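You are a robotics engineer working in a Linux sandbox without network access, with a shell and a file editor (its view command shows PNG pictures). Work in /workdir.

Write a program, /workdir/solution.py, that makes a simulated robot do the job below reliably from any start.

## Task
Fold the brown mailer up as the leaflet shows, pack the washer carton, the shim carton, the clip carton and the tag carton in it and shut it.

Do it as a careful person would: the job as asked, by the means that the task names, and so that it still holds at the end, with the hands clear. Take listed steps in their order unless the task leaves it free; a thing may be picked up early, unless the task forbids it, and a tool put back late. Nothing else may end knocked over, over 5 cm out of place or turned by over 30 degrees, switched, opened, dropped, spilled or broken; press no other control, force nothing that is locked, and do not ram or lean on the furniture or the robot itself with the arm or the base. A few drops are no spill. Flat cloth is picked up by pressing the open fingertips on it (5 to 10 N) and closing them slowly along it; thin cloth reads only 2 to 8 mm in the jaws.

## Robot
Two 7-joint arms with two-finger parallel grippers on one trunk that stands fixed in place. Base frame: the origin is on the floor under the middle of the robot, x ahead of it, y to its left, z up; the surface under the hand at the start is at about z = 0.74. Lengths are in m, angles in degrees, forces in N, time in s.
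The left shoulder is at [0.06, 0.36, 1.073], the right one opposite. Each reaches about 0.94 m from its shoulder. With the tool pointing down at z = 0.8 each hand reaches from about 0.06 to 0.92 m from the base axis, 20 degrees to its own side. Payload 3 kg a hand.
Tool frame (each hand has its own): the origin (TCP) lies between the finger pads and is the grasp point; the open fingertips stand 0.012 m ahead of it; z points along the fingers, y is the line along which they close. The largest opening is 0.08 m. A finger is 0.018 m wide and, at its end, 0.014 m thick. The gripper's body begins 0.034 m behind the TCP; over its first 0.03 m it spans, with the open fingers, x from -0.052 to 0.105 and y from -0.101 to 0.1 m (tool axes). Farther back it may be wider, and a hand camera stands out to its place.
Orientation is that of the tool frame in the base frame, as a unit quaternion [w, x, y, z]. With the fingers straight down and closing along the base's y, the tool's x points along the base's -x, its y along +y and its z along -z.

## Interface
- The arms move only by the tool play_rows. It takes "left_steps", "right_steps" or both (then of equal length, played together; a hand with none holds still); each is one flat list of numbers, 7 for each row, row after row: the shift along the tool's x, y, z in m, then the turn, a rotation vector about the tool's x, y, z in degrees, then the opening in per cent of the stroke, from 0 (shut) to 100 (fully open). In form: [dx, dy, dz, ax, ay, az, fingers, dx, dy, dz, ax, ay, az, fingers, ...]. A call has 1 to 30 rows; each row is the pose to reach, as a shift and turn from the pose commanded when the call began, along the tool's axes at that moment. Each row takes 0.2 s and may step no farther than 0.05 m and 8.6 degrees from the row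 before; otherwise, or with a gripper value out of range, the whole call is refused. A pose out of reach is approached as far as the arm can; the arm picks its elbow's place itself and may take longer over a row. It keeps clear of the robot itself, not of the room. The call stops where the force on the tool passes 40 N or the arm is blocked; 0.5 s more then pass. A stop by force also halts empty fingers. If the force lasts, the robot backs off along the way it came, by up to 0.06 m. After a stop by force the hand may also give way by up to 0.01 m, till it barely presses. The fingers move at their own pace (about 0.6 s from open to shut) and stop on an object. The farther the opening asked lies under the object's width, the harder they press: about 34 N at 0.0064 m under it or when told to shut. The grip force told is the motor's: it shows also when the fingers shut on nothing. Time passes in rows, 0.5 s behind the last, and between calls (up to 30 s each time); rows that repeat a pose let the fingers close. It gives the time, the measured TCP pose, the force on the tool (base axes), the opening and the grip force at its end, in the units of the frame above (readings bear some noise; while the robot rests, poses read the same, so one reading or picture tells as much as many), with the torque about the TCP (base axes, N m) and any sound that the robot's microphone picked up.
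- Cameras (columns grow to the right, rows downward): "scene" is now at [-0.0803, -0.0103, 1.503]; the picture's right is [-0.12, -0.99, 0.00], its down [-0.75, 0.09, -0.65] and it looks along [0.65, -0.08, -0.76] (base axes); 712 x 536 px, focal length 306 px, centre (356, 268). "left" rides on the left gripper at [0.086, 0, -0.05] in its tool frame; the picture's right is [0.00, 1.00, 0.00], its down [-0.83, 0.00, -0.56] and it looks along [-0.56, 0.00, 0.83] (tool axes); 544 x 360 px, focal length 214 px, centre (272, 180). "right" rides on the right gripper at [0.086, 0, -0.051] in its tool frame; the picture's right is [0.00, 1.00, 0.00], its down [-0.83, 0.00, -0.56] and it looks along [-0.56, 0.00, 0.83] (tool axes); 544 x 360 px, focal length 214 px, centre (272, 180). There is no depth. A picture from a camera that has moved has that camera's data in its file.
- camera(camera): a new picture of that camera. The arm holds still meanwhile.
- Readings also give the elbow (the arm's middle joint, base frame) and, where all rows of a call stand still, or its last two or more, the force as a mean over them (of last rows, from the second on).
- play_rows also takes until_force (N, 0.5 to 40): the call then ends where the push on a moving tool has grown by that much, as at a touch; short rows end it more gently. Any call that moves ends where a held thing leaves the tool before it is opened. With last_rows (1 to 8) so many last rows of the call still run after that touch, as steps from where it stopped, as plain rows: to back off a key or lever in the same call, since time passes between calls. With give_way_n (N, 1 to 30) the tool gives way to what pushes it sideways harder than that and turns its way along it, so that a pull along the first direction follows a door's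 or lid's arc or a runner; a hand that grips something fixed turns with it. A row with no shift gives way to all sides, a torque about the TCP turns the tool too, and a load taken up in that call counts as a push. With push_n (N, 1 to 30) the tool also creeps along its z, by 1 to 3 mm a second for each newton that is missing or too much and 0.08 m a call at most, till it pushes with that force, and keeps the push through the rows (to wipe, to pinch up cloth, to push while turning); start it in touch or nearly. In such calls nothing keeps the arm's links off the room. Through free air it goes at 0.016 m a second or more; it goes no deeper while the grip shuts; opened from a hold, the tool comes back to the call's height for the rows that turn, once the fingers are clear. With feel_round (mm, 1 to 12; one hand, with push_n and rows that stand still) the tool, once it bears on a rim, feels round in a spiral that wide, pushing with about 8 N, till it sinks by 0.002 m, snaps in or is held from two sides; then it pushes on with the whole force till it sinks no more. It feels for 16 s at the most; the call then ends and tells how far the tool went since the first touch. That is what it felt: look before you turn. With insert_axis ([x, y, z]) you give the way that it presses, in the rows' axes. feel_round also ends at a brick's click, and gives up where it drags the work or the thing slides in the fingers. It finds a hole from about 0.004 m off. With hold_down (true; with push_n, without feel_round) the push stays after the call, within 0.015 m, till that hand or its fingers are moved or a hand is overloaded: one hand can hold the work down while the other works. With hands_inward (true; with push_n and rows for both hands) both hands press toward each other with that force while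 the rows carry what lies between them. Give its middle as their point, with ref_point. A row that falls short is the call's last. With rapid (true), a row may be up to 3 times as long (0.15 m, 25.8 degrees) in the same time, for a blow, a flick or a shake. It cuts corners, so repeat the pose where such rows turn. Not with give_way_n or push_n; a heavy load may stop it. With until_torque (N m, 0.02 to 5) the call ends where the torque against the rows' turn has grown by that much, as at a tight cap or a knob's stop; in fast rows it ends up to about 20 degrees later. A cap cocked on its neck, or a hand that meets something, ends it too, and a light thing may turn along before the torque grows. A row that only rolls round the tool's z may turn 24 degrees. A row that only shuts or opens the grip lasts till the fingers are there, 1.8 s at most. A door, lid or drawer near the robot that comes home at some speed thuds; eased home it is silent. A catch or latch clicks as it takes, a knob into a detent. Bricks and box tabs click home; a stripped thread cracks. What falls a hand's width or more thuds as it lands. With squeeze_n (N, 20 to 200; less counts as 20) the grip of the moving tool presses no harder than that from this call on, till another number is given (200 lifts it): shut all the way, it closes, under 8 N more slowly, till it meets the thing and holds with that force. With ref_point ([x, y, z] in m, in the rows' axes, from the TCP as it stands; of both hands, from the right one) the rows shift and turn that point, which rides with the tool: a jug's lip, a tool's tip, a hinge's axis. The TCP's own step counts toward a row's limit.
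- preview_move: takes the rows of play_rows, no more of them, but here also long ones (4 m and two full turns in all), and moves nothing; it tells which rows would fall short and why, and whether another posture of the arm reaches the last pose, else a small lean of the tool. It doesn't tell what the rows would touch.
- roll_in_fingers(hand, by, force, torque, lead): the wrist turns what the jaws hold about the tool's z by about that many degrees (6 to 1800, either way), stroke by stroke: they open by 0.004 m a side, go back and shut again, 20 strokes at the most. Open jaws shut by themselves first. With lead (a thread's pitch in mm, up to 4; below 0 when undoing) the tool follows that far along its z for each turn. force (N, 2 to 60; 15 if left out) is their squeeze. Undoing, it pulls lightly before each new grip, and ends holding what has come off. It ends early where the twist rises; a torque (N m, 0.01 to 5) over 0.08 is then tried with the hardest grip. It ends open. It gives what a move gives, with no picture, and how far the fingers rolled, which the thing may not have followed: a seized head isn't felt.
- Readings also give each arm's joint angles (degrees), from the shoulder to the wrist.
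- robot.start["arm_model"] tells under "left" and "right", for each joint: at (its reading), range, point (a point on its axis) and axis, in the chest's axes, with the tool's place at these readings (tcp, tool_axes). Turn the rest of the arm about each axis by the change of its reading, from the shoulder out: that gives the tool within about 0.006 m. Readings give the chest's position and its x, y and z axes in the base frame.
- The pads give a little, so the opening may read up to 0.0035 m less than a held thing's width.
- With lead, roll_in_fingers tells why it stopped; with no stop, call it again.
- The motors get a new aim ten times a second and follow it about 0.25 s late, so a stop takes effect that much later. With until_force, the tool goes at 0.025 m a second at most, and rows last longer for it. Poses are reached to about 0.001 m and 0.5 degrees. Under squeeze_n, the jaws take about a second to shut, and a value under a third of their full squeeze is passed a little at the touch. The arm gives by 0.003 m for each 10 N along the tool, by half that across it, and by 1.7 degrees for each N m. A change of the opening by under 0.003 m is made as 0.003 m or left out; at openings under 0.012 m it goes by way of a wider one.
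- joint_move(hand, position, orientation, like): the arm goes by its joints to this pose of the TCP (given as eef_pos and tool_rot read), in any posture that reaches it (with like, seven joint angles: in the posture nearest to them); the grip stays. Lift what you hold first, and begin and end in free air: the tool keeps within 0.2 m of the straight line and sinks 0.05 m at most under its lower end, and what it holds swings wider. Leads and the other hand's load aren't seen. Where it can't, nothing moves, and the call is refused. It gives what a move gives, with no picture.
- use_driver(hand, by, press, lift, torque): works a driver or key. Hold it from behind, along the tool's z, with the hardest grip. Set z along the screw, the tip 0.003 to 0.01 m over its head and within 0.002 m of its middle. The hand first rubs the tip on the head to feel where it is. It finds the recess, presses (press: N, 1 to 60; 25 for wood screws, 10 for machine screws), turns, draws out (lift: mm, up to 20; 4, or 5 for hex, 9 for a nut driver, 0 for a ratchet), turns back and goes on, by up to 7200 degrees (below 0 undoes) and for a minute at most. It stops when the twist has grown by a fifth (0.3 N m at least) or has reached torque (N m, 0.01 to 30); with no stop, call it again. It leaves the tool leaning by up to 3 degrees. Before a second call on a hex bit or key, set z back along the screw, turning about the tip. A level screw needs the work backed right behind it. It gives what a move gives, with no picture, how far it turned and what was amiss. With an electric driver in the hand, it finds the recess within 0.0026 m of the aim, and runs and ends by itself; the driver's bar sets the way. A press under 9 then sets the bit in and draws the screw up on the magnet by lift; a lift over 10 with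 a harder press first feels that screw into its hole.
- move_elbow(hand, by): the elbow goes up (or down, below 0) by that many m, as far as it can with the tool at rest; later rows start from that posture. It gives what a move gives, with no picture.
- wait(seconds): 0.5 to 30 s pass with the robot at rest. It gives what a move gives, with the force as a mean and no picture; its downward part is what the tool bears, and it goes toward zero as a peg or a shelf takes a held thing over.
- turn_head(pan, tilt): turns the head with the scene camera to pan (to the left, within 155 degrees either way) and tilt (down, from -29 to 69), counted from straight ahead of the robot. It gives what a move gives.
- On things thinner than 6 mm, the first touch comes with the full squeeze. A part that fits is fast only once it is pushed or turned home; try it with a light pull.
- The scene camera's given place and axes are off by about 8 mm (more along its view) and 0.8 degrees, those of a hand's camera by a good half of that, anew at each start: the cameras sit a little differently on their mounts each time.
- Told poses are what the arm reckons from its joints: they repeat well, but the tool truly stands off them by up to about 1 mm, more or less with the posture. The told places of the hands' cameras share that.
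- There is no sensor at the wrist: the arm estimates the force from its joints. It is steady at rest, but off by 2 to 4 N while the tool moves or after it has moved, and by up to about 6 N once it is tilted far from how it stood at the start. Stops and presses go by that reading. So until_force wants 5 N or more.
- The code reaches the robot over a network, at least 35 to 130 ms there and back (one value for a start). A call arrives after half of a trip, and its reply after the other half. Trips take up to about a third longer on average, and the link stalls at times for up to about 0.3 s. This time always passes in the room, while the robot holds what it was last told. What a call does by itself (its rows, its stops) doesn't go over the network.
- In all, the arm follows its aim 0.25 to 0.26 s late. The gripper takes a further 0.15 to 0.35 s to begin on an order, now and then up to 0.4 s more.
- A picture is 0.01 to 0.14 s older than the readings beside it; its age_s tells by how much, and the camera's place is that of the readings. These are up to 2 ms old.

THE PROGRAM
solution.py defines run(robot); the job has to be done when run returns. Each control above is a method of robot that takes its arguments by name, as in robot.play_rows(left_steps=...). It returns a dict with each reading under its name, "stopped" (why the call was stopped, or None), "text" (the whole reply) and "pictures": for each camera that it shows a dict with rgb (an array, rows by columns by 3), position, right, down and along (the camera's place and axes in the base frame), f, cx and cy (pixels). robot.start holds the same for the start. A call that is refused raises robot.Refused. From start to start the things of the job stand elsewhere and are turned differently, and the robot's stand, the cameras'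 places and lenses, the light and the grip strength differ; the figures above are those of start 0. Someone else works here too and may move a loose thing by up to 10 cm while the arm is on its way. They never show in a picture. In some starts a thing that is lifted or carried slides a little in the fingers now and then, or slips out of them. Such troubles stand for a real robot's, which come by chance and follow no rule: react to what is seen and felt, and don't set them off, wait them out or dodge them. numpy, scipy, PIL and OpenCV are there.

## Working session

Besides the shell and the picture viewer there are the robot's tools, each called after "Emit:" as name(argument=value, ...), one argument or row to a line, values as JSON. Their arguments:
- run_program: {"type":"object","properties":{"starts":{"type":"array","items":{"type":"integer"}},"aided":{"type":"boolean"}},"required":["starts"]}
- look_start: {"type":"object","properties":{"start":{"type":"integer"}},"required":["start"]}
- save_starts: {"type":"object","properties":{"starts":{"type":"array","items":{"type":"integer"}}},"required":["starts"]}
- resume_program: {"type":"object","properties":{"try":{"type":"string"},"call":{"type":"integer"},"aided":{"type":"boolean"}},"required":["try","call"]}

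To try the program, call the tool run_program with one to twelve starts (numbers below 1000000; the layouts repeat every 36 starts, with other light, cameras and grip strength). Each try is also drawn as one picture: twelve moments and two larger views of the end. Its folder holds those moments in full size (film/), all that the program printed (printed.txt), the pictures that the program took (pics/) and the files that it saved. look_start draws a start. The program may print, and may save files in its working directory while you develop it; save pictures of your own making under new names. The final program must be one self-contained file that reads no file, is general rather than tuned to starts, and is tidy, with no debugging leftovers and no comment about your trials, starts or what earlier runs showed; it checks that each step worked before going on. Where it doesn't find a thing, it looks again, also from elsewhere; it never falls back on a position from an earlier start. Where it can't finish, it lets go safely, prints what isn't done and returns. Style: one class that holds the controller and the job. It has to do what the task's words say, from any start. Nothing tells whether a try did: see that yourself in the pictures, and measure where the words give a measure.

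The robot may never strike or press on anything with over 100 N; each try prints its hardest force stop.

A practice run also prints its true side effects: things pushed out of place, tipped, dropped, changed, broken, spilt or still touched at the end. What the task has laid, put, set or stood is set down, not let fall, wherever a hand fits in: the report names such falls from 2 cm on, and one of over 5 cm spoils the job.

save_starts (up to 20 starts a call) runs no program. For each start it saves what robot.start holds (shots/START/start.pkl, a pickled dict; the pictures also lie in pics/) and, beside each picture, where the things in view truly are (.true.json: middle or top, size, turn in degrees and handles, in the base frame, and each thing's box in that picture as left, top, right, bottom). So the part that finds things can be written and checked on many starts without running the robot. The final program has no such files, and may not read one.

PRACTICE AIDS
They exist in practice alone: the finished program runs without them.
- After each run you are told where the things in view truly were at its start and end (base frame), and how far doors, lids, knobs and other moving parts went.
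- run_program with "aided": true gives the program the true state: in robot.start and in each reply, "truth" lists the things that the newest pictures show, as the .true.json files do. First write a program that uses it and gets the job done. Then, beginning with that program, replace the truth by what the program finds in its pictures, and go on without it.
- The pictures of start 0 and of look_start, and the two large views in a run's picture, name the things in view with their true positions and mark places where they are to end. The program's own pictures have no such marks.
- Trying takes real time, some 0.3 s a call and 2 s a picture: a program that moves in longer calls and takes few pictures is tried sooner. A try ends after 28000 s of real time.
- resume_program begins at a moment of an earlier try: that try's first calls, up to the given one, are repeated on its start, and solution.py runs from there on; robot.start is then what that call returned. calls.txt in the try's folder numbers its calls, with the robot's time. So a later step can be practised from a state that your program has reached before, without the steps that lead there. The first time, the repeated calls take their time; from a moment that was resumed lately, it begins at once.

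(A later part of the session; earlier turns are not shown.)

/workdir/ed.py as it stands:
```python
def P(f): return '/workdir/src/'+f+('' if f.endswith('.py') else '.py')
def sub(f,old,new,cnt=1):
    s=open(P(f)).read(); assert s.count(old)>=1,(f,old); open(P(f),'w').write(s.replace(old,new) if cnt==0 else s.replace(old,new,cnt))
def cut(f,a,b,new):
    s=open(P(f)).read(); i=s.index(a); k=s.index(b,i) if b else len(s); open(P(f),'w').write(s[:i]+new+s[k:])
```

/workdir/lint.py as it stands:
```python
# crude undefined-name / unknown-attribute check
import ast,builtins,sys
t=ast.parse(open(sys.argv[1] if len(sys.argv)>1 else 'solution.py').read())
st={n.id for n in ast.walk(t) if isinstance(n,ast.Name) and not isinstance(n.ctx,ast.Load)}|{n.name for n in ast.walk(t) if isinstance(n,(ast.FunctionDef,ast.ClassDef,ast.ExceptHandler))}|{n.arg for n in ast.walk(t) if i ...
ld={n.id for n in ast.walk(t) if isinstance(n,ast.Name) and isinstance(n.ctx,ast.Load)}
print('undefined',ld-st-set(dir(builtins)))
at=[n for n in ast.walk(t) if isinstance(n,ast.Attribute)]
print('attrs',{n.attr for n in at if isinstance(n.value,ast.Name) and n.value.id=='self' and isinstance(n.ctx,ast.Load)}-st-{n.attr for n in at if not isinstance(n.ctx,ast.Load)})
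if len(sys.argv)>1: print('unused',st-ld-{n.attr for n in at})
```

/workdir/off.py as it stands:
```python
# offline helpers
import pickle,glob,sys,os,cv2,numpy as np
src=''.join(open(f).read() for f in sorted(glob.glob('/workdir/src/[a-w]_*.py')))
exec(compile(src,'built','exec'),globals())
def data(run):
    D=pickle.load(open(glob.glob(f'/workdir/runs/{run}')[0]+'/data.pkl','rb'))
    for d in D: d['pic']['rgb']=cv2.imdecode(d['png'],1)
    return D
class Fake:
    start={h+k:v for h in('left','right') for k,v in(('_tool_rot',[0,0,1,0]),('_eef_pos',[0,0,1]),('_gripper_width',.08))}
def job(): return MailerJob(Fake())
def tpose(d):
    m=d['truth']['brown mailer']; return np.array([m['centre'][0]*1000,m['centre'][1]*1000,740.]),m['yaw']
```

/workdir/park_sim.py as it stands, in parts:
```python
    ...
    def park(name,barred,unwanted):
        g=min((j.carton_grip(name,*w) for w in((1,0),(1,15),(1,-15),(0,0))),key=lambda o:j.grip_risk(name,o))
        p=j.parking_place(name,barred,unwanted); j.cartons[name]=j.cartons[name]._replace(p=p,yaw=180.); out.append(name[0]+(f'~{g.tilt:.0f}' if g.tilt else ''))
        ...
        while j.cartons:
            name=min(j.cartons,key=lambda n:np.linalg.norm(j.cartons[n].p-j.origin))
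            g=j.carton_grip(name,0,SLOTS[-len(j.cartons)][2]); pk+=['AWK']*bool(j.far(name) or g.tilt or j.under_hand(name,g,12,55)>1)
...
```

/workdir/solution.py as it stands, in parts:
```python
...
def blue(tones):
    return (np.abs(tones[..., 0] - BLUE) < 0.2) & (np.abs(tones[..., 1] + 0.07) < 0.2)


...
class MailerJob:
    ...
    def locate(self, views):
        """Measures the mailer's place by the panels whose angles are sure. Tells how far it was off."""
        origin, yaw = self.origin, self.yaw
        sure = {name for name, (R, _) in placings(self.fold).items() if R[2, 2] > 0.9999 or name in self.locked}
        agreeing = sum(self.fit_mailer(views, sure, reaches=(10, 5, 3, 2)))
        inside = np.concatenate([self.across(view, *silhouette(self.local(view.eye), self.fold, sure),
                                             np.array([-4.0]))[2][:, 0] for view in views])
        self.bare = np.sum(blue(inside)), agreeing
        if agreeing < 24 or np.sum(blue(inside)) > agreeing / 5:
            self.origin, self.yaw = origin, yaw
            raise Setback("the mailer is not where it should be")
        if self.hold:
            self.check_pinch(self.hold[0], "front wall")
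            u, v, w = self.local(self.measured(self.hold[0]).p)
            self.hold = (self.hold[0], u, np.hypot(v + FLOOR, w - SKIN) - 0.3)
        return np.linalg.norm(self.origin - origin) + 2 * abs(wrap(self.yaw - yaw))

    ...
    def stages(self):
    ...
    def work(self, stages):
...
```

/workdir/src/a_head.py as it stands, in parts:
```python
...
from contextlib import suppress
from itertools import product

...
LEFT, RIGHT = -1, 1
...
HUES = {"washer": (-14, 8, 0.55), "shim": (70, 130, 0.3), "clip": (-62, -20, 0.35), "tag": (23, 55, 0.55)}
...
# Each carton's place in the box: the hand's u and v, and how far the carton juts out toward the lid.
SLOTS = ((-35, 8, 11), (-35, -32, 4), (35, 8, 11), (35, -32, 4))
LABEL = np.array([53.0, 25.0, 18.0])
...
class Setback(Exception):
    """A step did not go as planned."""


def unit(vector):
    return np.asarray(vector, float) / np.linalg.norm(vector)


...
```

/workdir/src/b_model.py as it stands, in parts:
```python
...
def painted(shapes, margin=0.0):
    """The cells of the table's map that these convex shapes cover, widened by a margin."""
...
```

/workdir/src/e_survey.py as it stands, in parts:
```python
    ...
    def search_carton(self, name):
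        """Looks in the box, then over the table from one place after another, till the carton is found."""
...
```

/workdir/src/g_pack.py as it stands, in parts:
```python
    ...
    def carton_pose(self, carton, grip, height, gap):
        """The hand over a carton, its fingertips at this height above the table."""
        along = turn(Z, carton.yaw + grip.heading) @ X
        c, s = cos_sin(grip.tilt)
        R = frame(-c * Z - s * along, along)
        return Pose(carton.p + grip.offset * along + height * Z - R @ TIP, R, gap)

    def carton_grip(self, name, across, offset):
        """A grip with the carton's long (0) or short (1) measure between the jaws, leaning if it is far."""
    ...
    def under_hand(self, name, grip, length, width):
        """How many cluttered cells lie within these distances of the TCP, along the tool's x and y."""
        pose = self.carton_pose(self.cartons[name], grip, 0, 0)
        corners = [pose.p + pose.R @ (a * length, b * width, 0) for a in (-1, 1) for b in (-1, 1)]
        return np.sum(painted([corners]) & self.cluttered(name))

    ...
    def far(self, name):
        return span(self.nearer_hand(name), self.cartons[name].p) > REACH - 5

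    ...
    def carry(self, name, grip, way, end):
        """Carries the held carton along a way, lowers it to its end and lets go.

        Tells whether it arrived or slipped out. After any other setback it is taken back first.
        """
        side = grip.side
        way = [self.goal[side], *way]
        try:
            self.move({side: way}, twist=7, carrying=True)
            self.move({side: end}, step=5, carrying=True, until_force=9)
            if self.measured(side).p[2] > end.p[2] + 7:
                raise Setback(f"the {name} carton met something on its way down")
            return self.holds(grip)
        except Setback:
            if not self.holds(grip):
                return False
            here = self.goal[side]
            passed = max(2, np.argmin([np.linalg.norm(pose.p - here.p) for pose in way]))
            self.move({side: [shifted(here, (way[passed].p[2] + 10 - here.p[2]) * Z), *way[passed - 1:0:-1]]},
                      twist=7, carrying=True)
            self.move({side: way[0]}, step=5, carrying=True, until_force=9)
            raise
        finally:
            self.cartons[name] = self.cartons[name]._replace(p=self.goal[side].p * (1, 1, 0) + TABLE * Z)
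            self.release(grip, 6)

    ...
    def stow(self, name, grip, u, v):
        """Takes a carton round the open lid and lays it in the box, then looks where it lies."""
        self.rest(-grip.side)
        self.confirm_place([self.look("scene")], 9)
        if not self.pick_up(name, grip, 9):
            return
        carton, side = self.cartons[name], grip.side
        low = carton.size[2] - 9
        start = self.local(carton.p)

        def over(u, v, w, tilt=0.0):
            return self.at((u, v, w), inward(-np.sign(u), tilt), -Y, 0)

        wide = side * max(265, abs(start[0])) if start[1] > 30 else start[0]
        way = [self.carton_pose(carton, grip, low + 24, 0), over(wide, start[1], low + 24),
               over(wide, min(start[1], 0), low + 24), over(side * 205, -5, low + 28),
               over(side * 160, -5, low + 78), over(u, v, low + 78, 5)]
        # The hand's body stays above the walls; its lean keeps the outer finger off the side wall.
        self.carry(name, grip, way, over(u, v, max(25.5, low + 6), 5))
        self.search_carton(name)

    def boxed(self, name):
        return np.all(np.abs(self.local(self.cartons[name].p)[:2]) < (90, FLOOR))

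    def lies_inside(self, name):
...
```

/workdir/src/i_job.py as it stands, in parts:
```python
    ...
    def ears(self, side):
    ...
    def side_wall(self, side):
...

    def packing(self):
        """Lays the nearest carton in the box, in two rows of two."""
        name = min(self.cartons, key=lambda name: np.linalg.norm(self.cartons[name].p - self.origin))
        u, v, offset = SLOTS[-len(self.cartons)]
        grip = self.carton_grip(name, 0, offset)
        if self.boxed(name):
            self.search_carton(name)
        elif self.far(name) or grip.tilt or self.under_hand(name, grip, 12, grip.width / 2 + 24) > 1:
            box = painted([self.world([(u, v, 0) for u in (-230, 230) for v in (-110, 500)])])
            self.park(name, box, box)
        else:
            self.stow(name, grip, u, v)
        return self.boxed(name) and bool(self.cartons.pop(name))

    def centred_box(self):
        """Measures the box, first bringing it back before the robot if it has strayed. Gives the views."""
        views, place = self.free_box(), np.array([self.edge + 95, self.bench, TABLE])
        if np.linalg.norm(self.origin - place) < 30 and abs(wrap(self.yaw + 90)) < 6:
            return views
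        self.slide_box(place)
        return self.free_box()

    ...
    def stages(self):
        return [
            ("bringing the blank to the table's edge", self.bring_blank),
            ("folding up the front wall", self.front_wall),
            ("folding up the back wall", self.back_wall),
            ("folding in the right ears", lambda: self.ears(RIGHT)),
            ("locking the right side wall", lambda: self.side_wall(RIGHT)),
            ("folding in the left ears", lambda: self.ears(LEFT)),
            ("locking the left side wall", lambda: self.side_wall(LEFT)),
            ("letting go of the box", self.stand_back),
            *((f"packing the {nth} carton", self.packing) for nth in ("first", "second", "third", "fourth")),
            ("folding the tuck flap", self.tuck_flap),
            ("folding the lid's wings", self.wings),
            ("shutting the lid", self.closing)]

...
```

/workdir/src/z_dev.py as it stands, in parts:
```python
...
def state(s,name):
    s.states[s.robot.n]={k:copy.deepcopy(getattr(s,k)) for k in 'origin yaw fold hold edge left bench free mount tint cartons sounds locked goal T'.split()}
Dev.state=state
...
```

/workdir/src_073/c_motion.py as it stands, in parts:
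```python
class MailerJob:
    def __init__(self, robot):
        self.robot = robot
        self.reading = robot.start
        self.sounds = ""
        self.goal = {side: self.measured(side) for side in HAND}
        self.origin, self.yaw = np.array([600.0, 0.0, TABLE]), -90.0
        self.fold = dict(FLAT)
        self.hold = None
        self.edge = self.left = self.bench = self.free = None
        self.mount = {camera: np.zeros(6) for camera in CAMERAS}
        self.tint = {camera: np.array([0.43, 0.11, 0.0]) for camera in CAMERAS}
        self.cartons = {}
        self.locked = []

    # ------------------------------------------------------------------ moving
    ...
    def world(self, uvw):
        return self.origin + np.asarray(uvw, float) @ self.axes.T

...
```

```bash
cd /workdir && cat > p6.py <<'EOF'
from ed import *
sub('d_vision','''        self.bare = np.sum(blue(inside)), agreeing
''','')
EOF
python3 p6.py; cat > src/x0.py <<'EOF'


def run(robot):
    job = MailerJob(robot)
    job.work(job.stages())
EOF
cat > mk.sh <<'EOF'
# sh mk.sh x0 = final build; any other xN = dev build
cd /workdir/src
if [ $1 = x0 ]; then python3 - <<'PY'
import glob,re
parts=[open(f).read().strip('\n') for f in sorted(glob.glob('[a-w]_*.py'))+['x0.py']]
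s=parts[0]
for p in parts[1:]: s+=('\n\n' if p.startswith(' ') else '\n\n\n')+p
open('../solution.py','w').write(s+'\n')
PY
else cat [a-w]_*.py | sed 's/^        if agreeing < 24/        self.bare = np.sum(blue(inside)), agreeing\n&/' | cat - z_dev.py $1.py > ../solution.py; fi
python3 -c "import ast;ast.parse(open('/workdir/solution.py').read())"
EOF
sh mk.sh x2; grep -c "self.bare" solution.py; sh mk.sh x0; wc -l solution.py; tail -8 solution.py
```

```text
1
1573 solution.py
                    self.withdraw(side)
                self.rest(side)
        print("Not done: " + "; ".join(name for name, _ in stages) if stages else "The mailer is packed and shut.")


def run(robot):
    job = MailerJob(robot)
    job.work(job.stages())
```

Emit:
run_program(
  starts=[100,101],
)

```text
start 100: the program ran to its end; ended at 896 s after 475 calls; force stops 0; side effects: none; picture: runs/075_start100/film.png
truly, at the start (base frame, m): brown mailer middle [0.528, -0.017, 0.741], turned -87.0 degrees; washer carton middle [0.741, 0.211, 0.749], turned 147.0 degrees; brown mailer inside top [0.532, -0.017, 0.743], turned -87.0 degrees; shim carton middle [0.512, 0.3, 0.749], turned 126.0 degrees; clip carton middle [0.502, -0.303, 0.749], turned 147.0 degrees; tag carton middle [0.697, -0.222, 0.749], turned -175.0 degrees; brown mailer left inner wall middle [0.518, 0.182, 0.741], turned to 0.0 degrees (shut 90.0, open 0.0); brown mailer right inner wall middle [0.538, -0.216, 0.741], turned to 0.0 degrees (shut 90.0, open 0.0); brown mailer left wall top middle [0.52, 0.147, 0.741], turned to 0.0 degrees (shut 90.0, open 0.0); brown mailer right wall top middle [0.536, -0.182, 0.741], turned to 0.0 degrees (shut 90.0, open 0.0); brown mailer left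 back ear middle [0.611, 0.108, 0.741], turned to 0.0 degrees (shut 90.0, open 0.0); knurled nut middle [0.538, -0.415, 0.749], turned -90.0 degrees; brown mailer right outer wall middle [0.535, -0.147, 0.741], turned to -0.0 degrees (shut 90.0, open 0.0); brown mailer left lid wing middle [0.702, 0.102, 0.741], turned to 0.0 degrees (shut 90.0, open 0.0); brown mailer left outer wall middle [0.521, 0.113, 0.741], turned to -0.0 degrees (shut 90.0, open 0.0); brown mailer right back ear middle [0.623, -0.134, 0.741], turned to 0.0 degrees (shut 90.0, open 0.0)
truly, at the end (base frame, m): knurled nut middle [0.538, -0.415, 0.749], turned -90.0 degrees; thick washer middle [0.538, -0.485, 0.744], turned -90.0 degrees; clamp strap middle [0.613, -0.45, 0.746], turned -90.0 degrees; brown mailer right wall top middle [0.495, -0.097, 0.805], turned to 86.9 degrees (shut 90.0, open 0.0); brown mailer left wall top middle [0.498, 0.093, 0.805], turned to 84.3 degrees (shut 90.0, open 0.0); die holder middle [0.493, -0.66, 0.749], turned -90.0 degrees; brown mailer right outer wall middle [0.495, -0.1, 0.773], turned to 89.6 degrees (shut 90.0, open 0.0); brown mailer left outer wall middle [0.498, 0.097, 0.773], turned to 89.6 degrees (shut 90.0, open 0.0); brown mailer right inner wall middle [0.495, -0.093, 0.774], turned to 92.5 degrees (shut 90.0, open 0.0); brown mailer right lid wing middle [0.496, -0.085, 0.78], turned to 99.5 degrees (shut 90.0, open 0.0); brown mailer left inner wall middle [0.498, 0.089, 0.774], turned to 95.0 degrees (shut 90.0, open 0.0); brown mailer left lid wing middle [0.499, 0.081, 0.78], turned to 100.3 degrees (shut 90.0, open 0.0); tee bolt middle [0.698, -0.485, 0.776], turned -90.0 degrees; heel block middle [0.698, -0.42, 0.75], turned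 -90.0 degrees
truly, parts that move: brown mailer left inner wall turns from 90 (shut) to 0 (open) degrees: 0 at the start, 0 to 119.3 on the way, 95 at the end; brown mailer right inner wall turns from 90 (shut) to 0 (open) degrees: 0 at the start, 0 to 118.9 on the way, 92.5 at the end; brown mailer left wall top turns from 90 (shut) to 0 (open) degrees: 0 at the start, -0.1 to 99.3 on the way, 84.3 at the end; brown mailer right wall top turns from 90 (shut) to 0 (open) degrees: 0 at the start, 0 to 99.4 on the way, 86.9 at the end; brown mailer left back ear turns from 90 (shut) to 0 (open) degrees: 0 at the start, -38.2 to 153.4 on the way, 89.5 at the end; brown mailer right outer wall turns from 90 (shut) to 0 (open) degrees: -0 at the start, -0 to 90.4 on the way, 89.6 at the end; brown mailer left lid wing turns from 90 (shut) to 0 (open) degrees: 0 at the start, 0 to 169.7 on the way, 100.3 at the end; brown mailer left outer wall turns from 90 (shut) to 0 (open) degrees: -0 at the start, -0.7 to 90.4 on the way, 89.6 at the end
The mailer is packed and shut.

start 101: the program ran to its end; ended at 817 s after 428 calls; force stops 0; side effects: none; picture: runs/075_start101/film.png
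truly, at the start (base frame, m): brown mailer middle [0.493, -0.096, 0.741], turned -89.0 degrees; washer carton middle [0.396, 0.183, 0.749], turned -150.0 degrees; brown mailer inside top [0.497, -0.096, 0.743], turned -89.0 degrees; shim carton middle [0.454, 0.273, 0.749], turned -65.0 degrees; clip carton middle [0.659, -0.284, 0.749], turned -18.0 degrees; tag carton middle [0.672, -0.364, 0.749], turned 54.0 degrees; brown mailer left inner wall middle [0.489, 0.103, 0.741], turned to 0.0 degrees (shut 90.0, open 0.0); brown mailer left wall top middle [0.49, 0.068, 0.741], turned to 0.0 degrees (shut 90.0, open 0.0); brown mailer left outer wall middle [0.49, 0.034, 0.741], turned to -0.0 degrees (shut 90.0, open 0.0); brown mailer left back ear middle [0.58, 0.027, 0.741], turned to 0.0 degrees (shut 90.0, open 0.0); brown mailer left front ear middle [0.401, 0.023, 0.741], turned to -0.0 degrees (shut 90.0, open 0.0); brown mailer left lid wing middle [0.671, 0.018, 0.741], turned to 0.0 degrees (shut 90.0, open 0.0); brown mailer right inner wall middle [0.498, -0.296, 0.741], turned to 0.0 degrees (shut 90.0, open 0.0); brown mailer right wall top middle [0.497, -0.261, 0.741], turned to 0.0 degrees (shut 90.0, open 0.0); brown mailer right back ear middle [0.585, -0.216, 0.741], turned to 0.0 degrees (shut 90.0, open 0.0); brown mailer right outer wall middle [0.496, -0.226, 0.741], turned to -0.0 degrees (shut 90.0, open 0.0)
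truly, at the end (base frame, m): knurled nut middle [0.488, -0.465, 0.749], turned -90.0 degrees; thick washer middle [0.488, -0.535, 0.744], turned -90.0 degrees; brown mailer right wall top middle [0.447, -0.138, 0.805], turned to 87.9 degrees (shut 90.0, open 0.0); clamp strap middle [0.563, -0.5, 0.746], turned -90.0 degrees; brown mailer right outer wall middle [0.447, -0.141, 0.773], turned to 89.6 degrees (shut 90.0, open 0.0); brown mailer right inner wall middle [0.447, -0.134, 0.774], turned to 91.4 degrees (shut 90.0, open 0.0); brown mailer right lid wing middle [0.449, -0.126, 0.78], turned to 99.5 degrees (shut 90.0, open 0.0); heel block middle [0.648, -0.47, 0.75], turned -90.0 degrees; tee bolt middle [0.648, -0.535, 0.776], turned -90.0 degrees; brown mailer left wall top middle [0.447, 0.053, 0.805], turned to 85.5 degrees (shut 90.0, open 0.0); die holder middle [0.443, -0.71, 0.749], turned -90.0 degrees; brown mailer lid middle [0.449, -0.043, 0.803], turned to 91.5 degrees (shut 90.0, open 0.0); brown mailer left outer wall middle [0.447, 0.056, 0.773], turned to 89.6 degrees (shut 90.0, open 0.0)
truly, parts that move: brown mailer left inner wall turns from 90 (shut) to 0 (open) degrees: 0 at the start, 0 to 114.9 on the way, 93.8 at the end; brown mailer left wall top turns from 90 (shut) to 0 (open) degrees: 0 at the start, 0 to 99.2 on the way, 85.5 at the end; brown mailer left outer wall turns from 90 (shut) to 0 (open) degrees: -0 at the start, -0.1 to 90.4 on the way, 89.6 at the end; brown mailer left back ear turns from 90 (shut) to 0 (open) degrees: 0 at the start, -38.7 to 151.5 on the way, 89.5 at the end; brown mailer left front ear turns from 90 (shut) to 0 (open) degrees: -0 at the start, -0 to 152.1 on the way, 89.5 at the end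; brown mailer left lid wing turns from 90 (shut) to 0 (open) degrees: 0 at the start, 0 to 172 on the way, 99.5 at the end; brown mailer right inner wall turns from 90 (shut) to 0 (open) degrees: 0 at the start, 0 to 114.2 on the way, 91.4 at the end; brown mailer right wall top turns from 90 (shut) to 0 (open) degrees: 0 at the start, 0 to 99.1 on the way, 87.9 at the end
The mailer is packed and shut.
```

```bash
cd /workdir; ls runs/075_start100; cat runs/075_start100/printed.txt runs/075_start101/printed.txt; cp -r src src_075
```

```text
calls.txt
film
film.png
pics
printed.txt
solution.py
The mailer is packed and shut.
The mailer is packed and shut.
```

View /workdir/runs/075_start100/film.png

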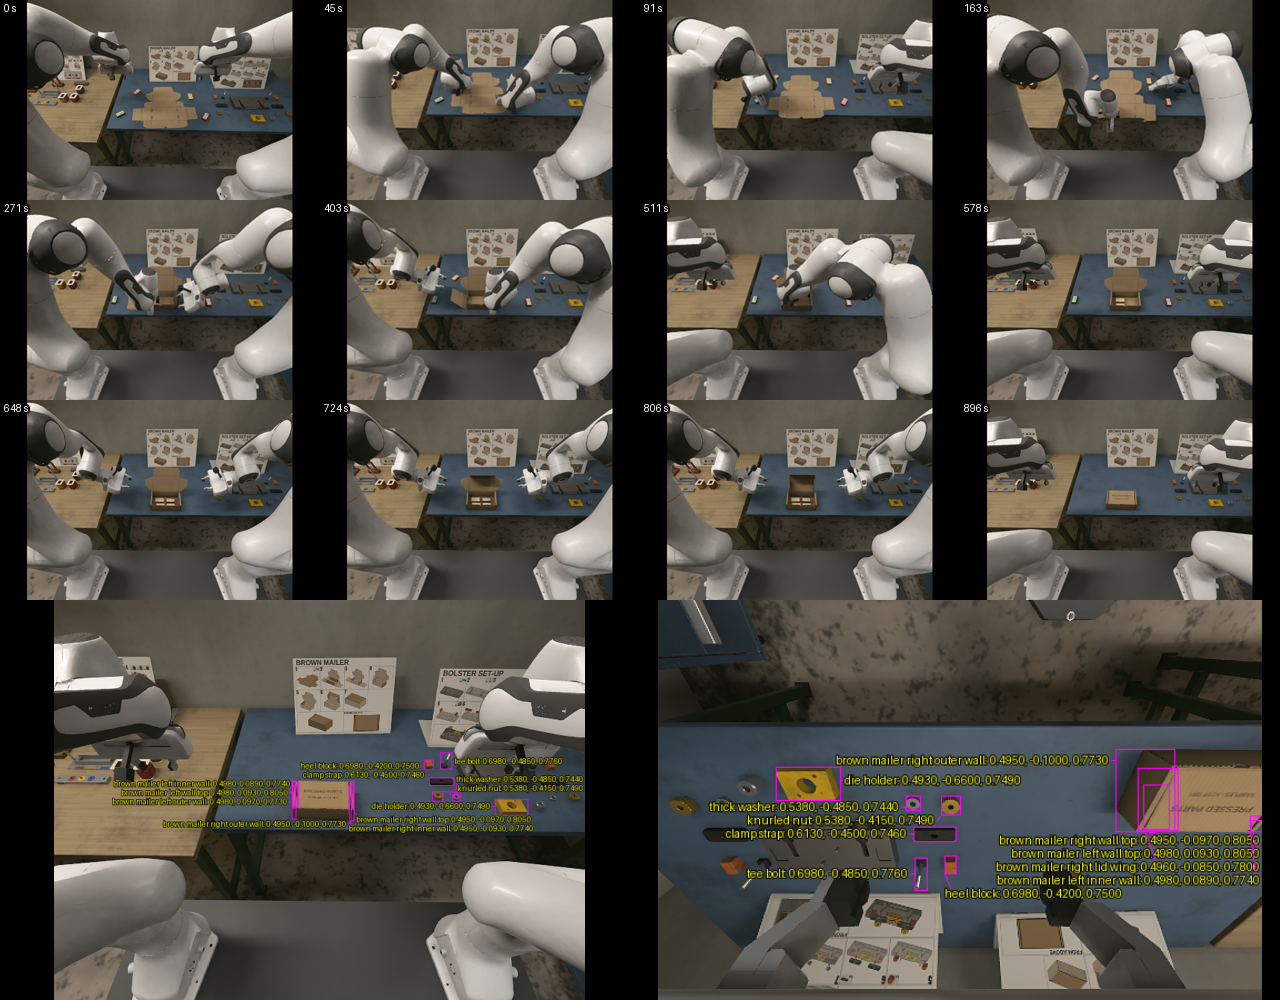

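```bash
cd /workdir && cat > p7.py <<'EOF'
from ed import *
sub('a_head','SLOTS = ((-35, 8, 11), (-35, -32, 4), (35, 8, 11), (35, -32, 4))','SLOTS = ((-35, 8, 13), (-35, -26, 4), (35, 8, 13), (35, -26, 4))')
sub('c_motion','''        self.cartons = {}
''','''        self.cartons = {}
        self.slot = 0
''')
cut('i_job','    def packing(self):','    def centred_box','''    def packing(self, name):
        """Lays a carton in the box, where they lie in two rows of two."""
        u, v, offset = SLOTS[self.slot % len(SLOTS)]
        grip = self.carton_grip(name, 0, offset)
        if self.boxed(name):
            self.search_carton(name)
        elif self.far(name) or grip.tilt or self.under_hand(name, grip, 12, grip.width / 2 + 24) > 1:
            box = painted([self.world([(u, v, 0) for u in (-230, 230) for v in (-110, 500)])])
            self.park(name, box, box)
        else:
            self.stow(name, grip, u, v)
        if not self.boxed(name):
            return False
        del self.cartons[name]
        self.slot += 1
        return True

''')
sub('i_job','''*((f"packing the {nth} carton", self.packing) for nth in ("first", "second", "third", "fourth")),''','''*((f"packing the {name} carton", partial(self.packing, name)) for name in HUES),''')
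for a,b in(('lambda: self.ears(RIGHT)','partial(self.ears, RIGHT)'),('lambda: self.ears(LEFT)','partial(self.ears, LEFT)'),('lambda: self.side_wall(RIGHT)','partial(self.side_wall, RIGHT)'),('lambda: self.side_wall(LEFT)','partial(self.side_wall, LEFT)')): sub('i_job',a,b)
sub('a_head','from itertools import product','from functools import partial\nfrom itertools import product')
sub('a_head','''    """A step did not go as planned."""
''','''    """A step did not go as planned."""


class Blocked(Setback):
    """A carried thing met something on its way down."""
''')
sub('g_pack','raise Setback(f"the {name} carton met something on its way down")','raise Blocked(f"the {name} carton met something on its way down")')
sub('g_pack','''        self.carry(name, grip, way, over(u, v, max(25.5, low + 6), 5))
''','''        try:
            self.carry(name, grip, way, over(u, v, max(25.5, low + 6), 5))
        except Blocked:
            self.slot += 1
            raise
''')
sub('g_pack','''        way = [self.carton_pose(carton, grip, low + 24, 0), over(wide, start[1], low + 24),
               over(wide, min(start[1], 0), low + 24), over''','''        way = [self.carton_pose(carton, grip, low + 26, 0), over(wide, start[1], low + 26),
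               over(wide, min(start[1], 0), low + 26), over''')
sub('z_dev','mount tint cartons sounds','mount tint cartons slot sounds')
EOF
python3 p7.py; sed -i "s/name=min(j.cartons,key=lambda n:np.linalg.norm(j.cartons\[n\].p-j.origin))/name=next(iter(j.cartons))/" park_sim.py; python3 park_sim.py | cut -c1-120 | grep -E "AWK|FAIL|S.*S"; sh mk.sh x2; python3 lint.py
```

```text
0 e350 b-50 /w w(-334,84) s(-203,252) c(341,206) t(248,251) w S-20 s c S0 t
1 e350 b-50 t/wc w(-334,100) s(-182,289) c(330,68) t(234,216) w S-30 s c S20 t
4 e400 b90 /wtc w(-266,218) s(-206,310) c(330,42) t(246,218) w S-40 s c S-10 t
28 e400 b0 /tsc w(-211,251) s(-332,22) c(332,10) t(224,218) S-30 w s c S20 t
undefined set()
attrs set()
```

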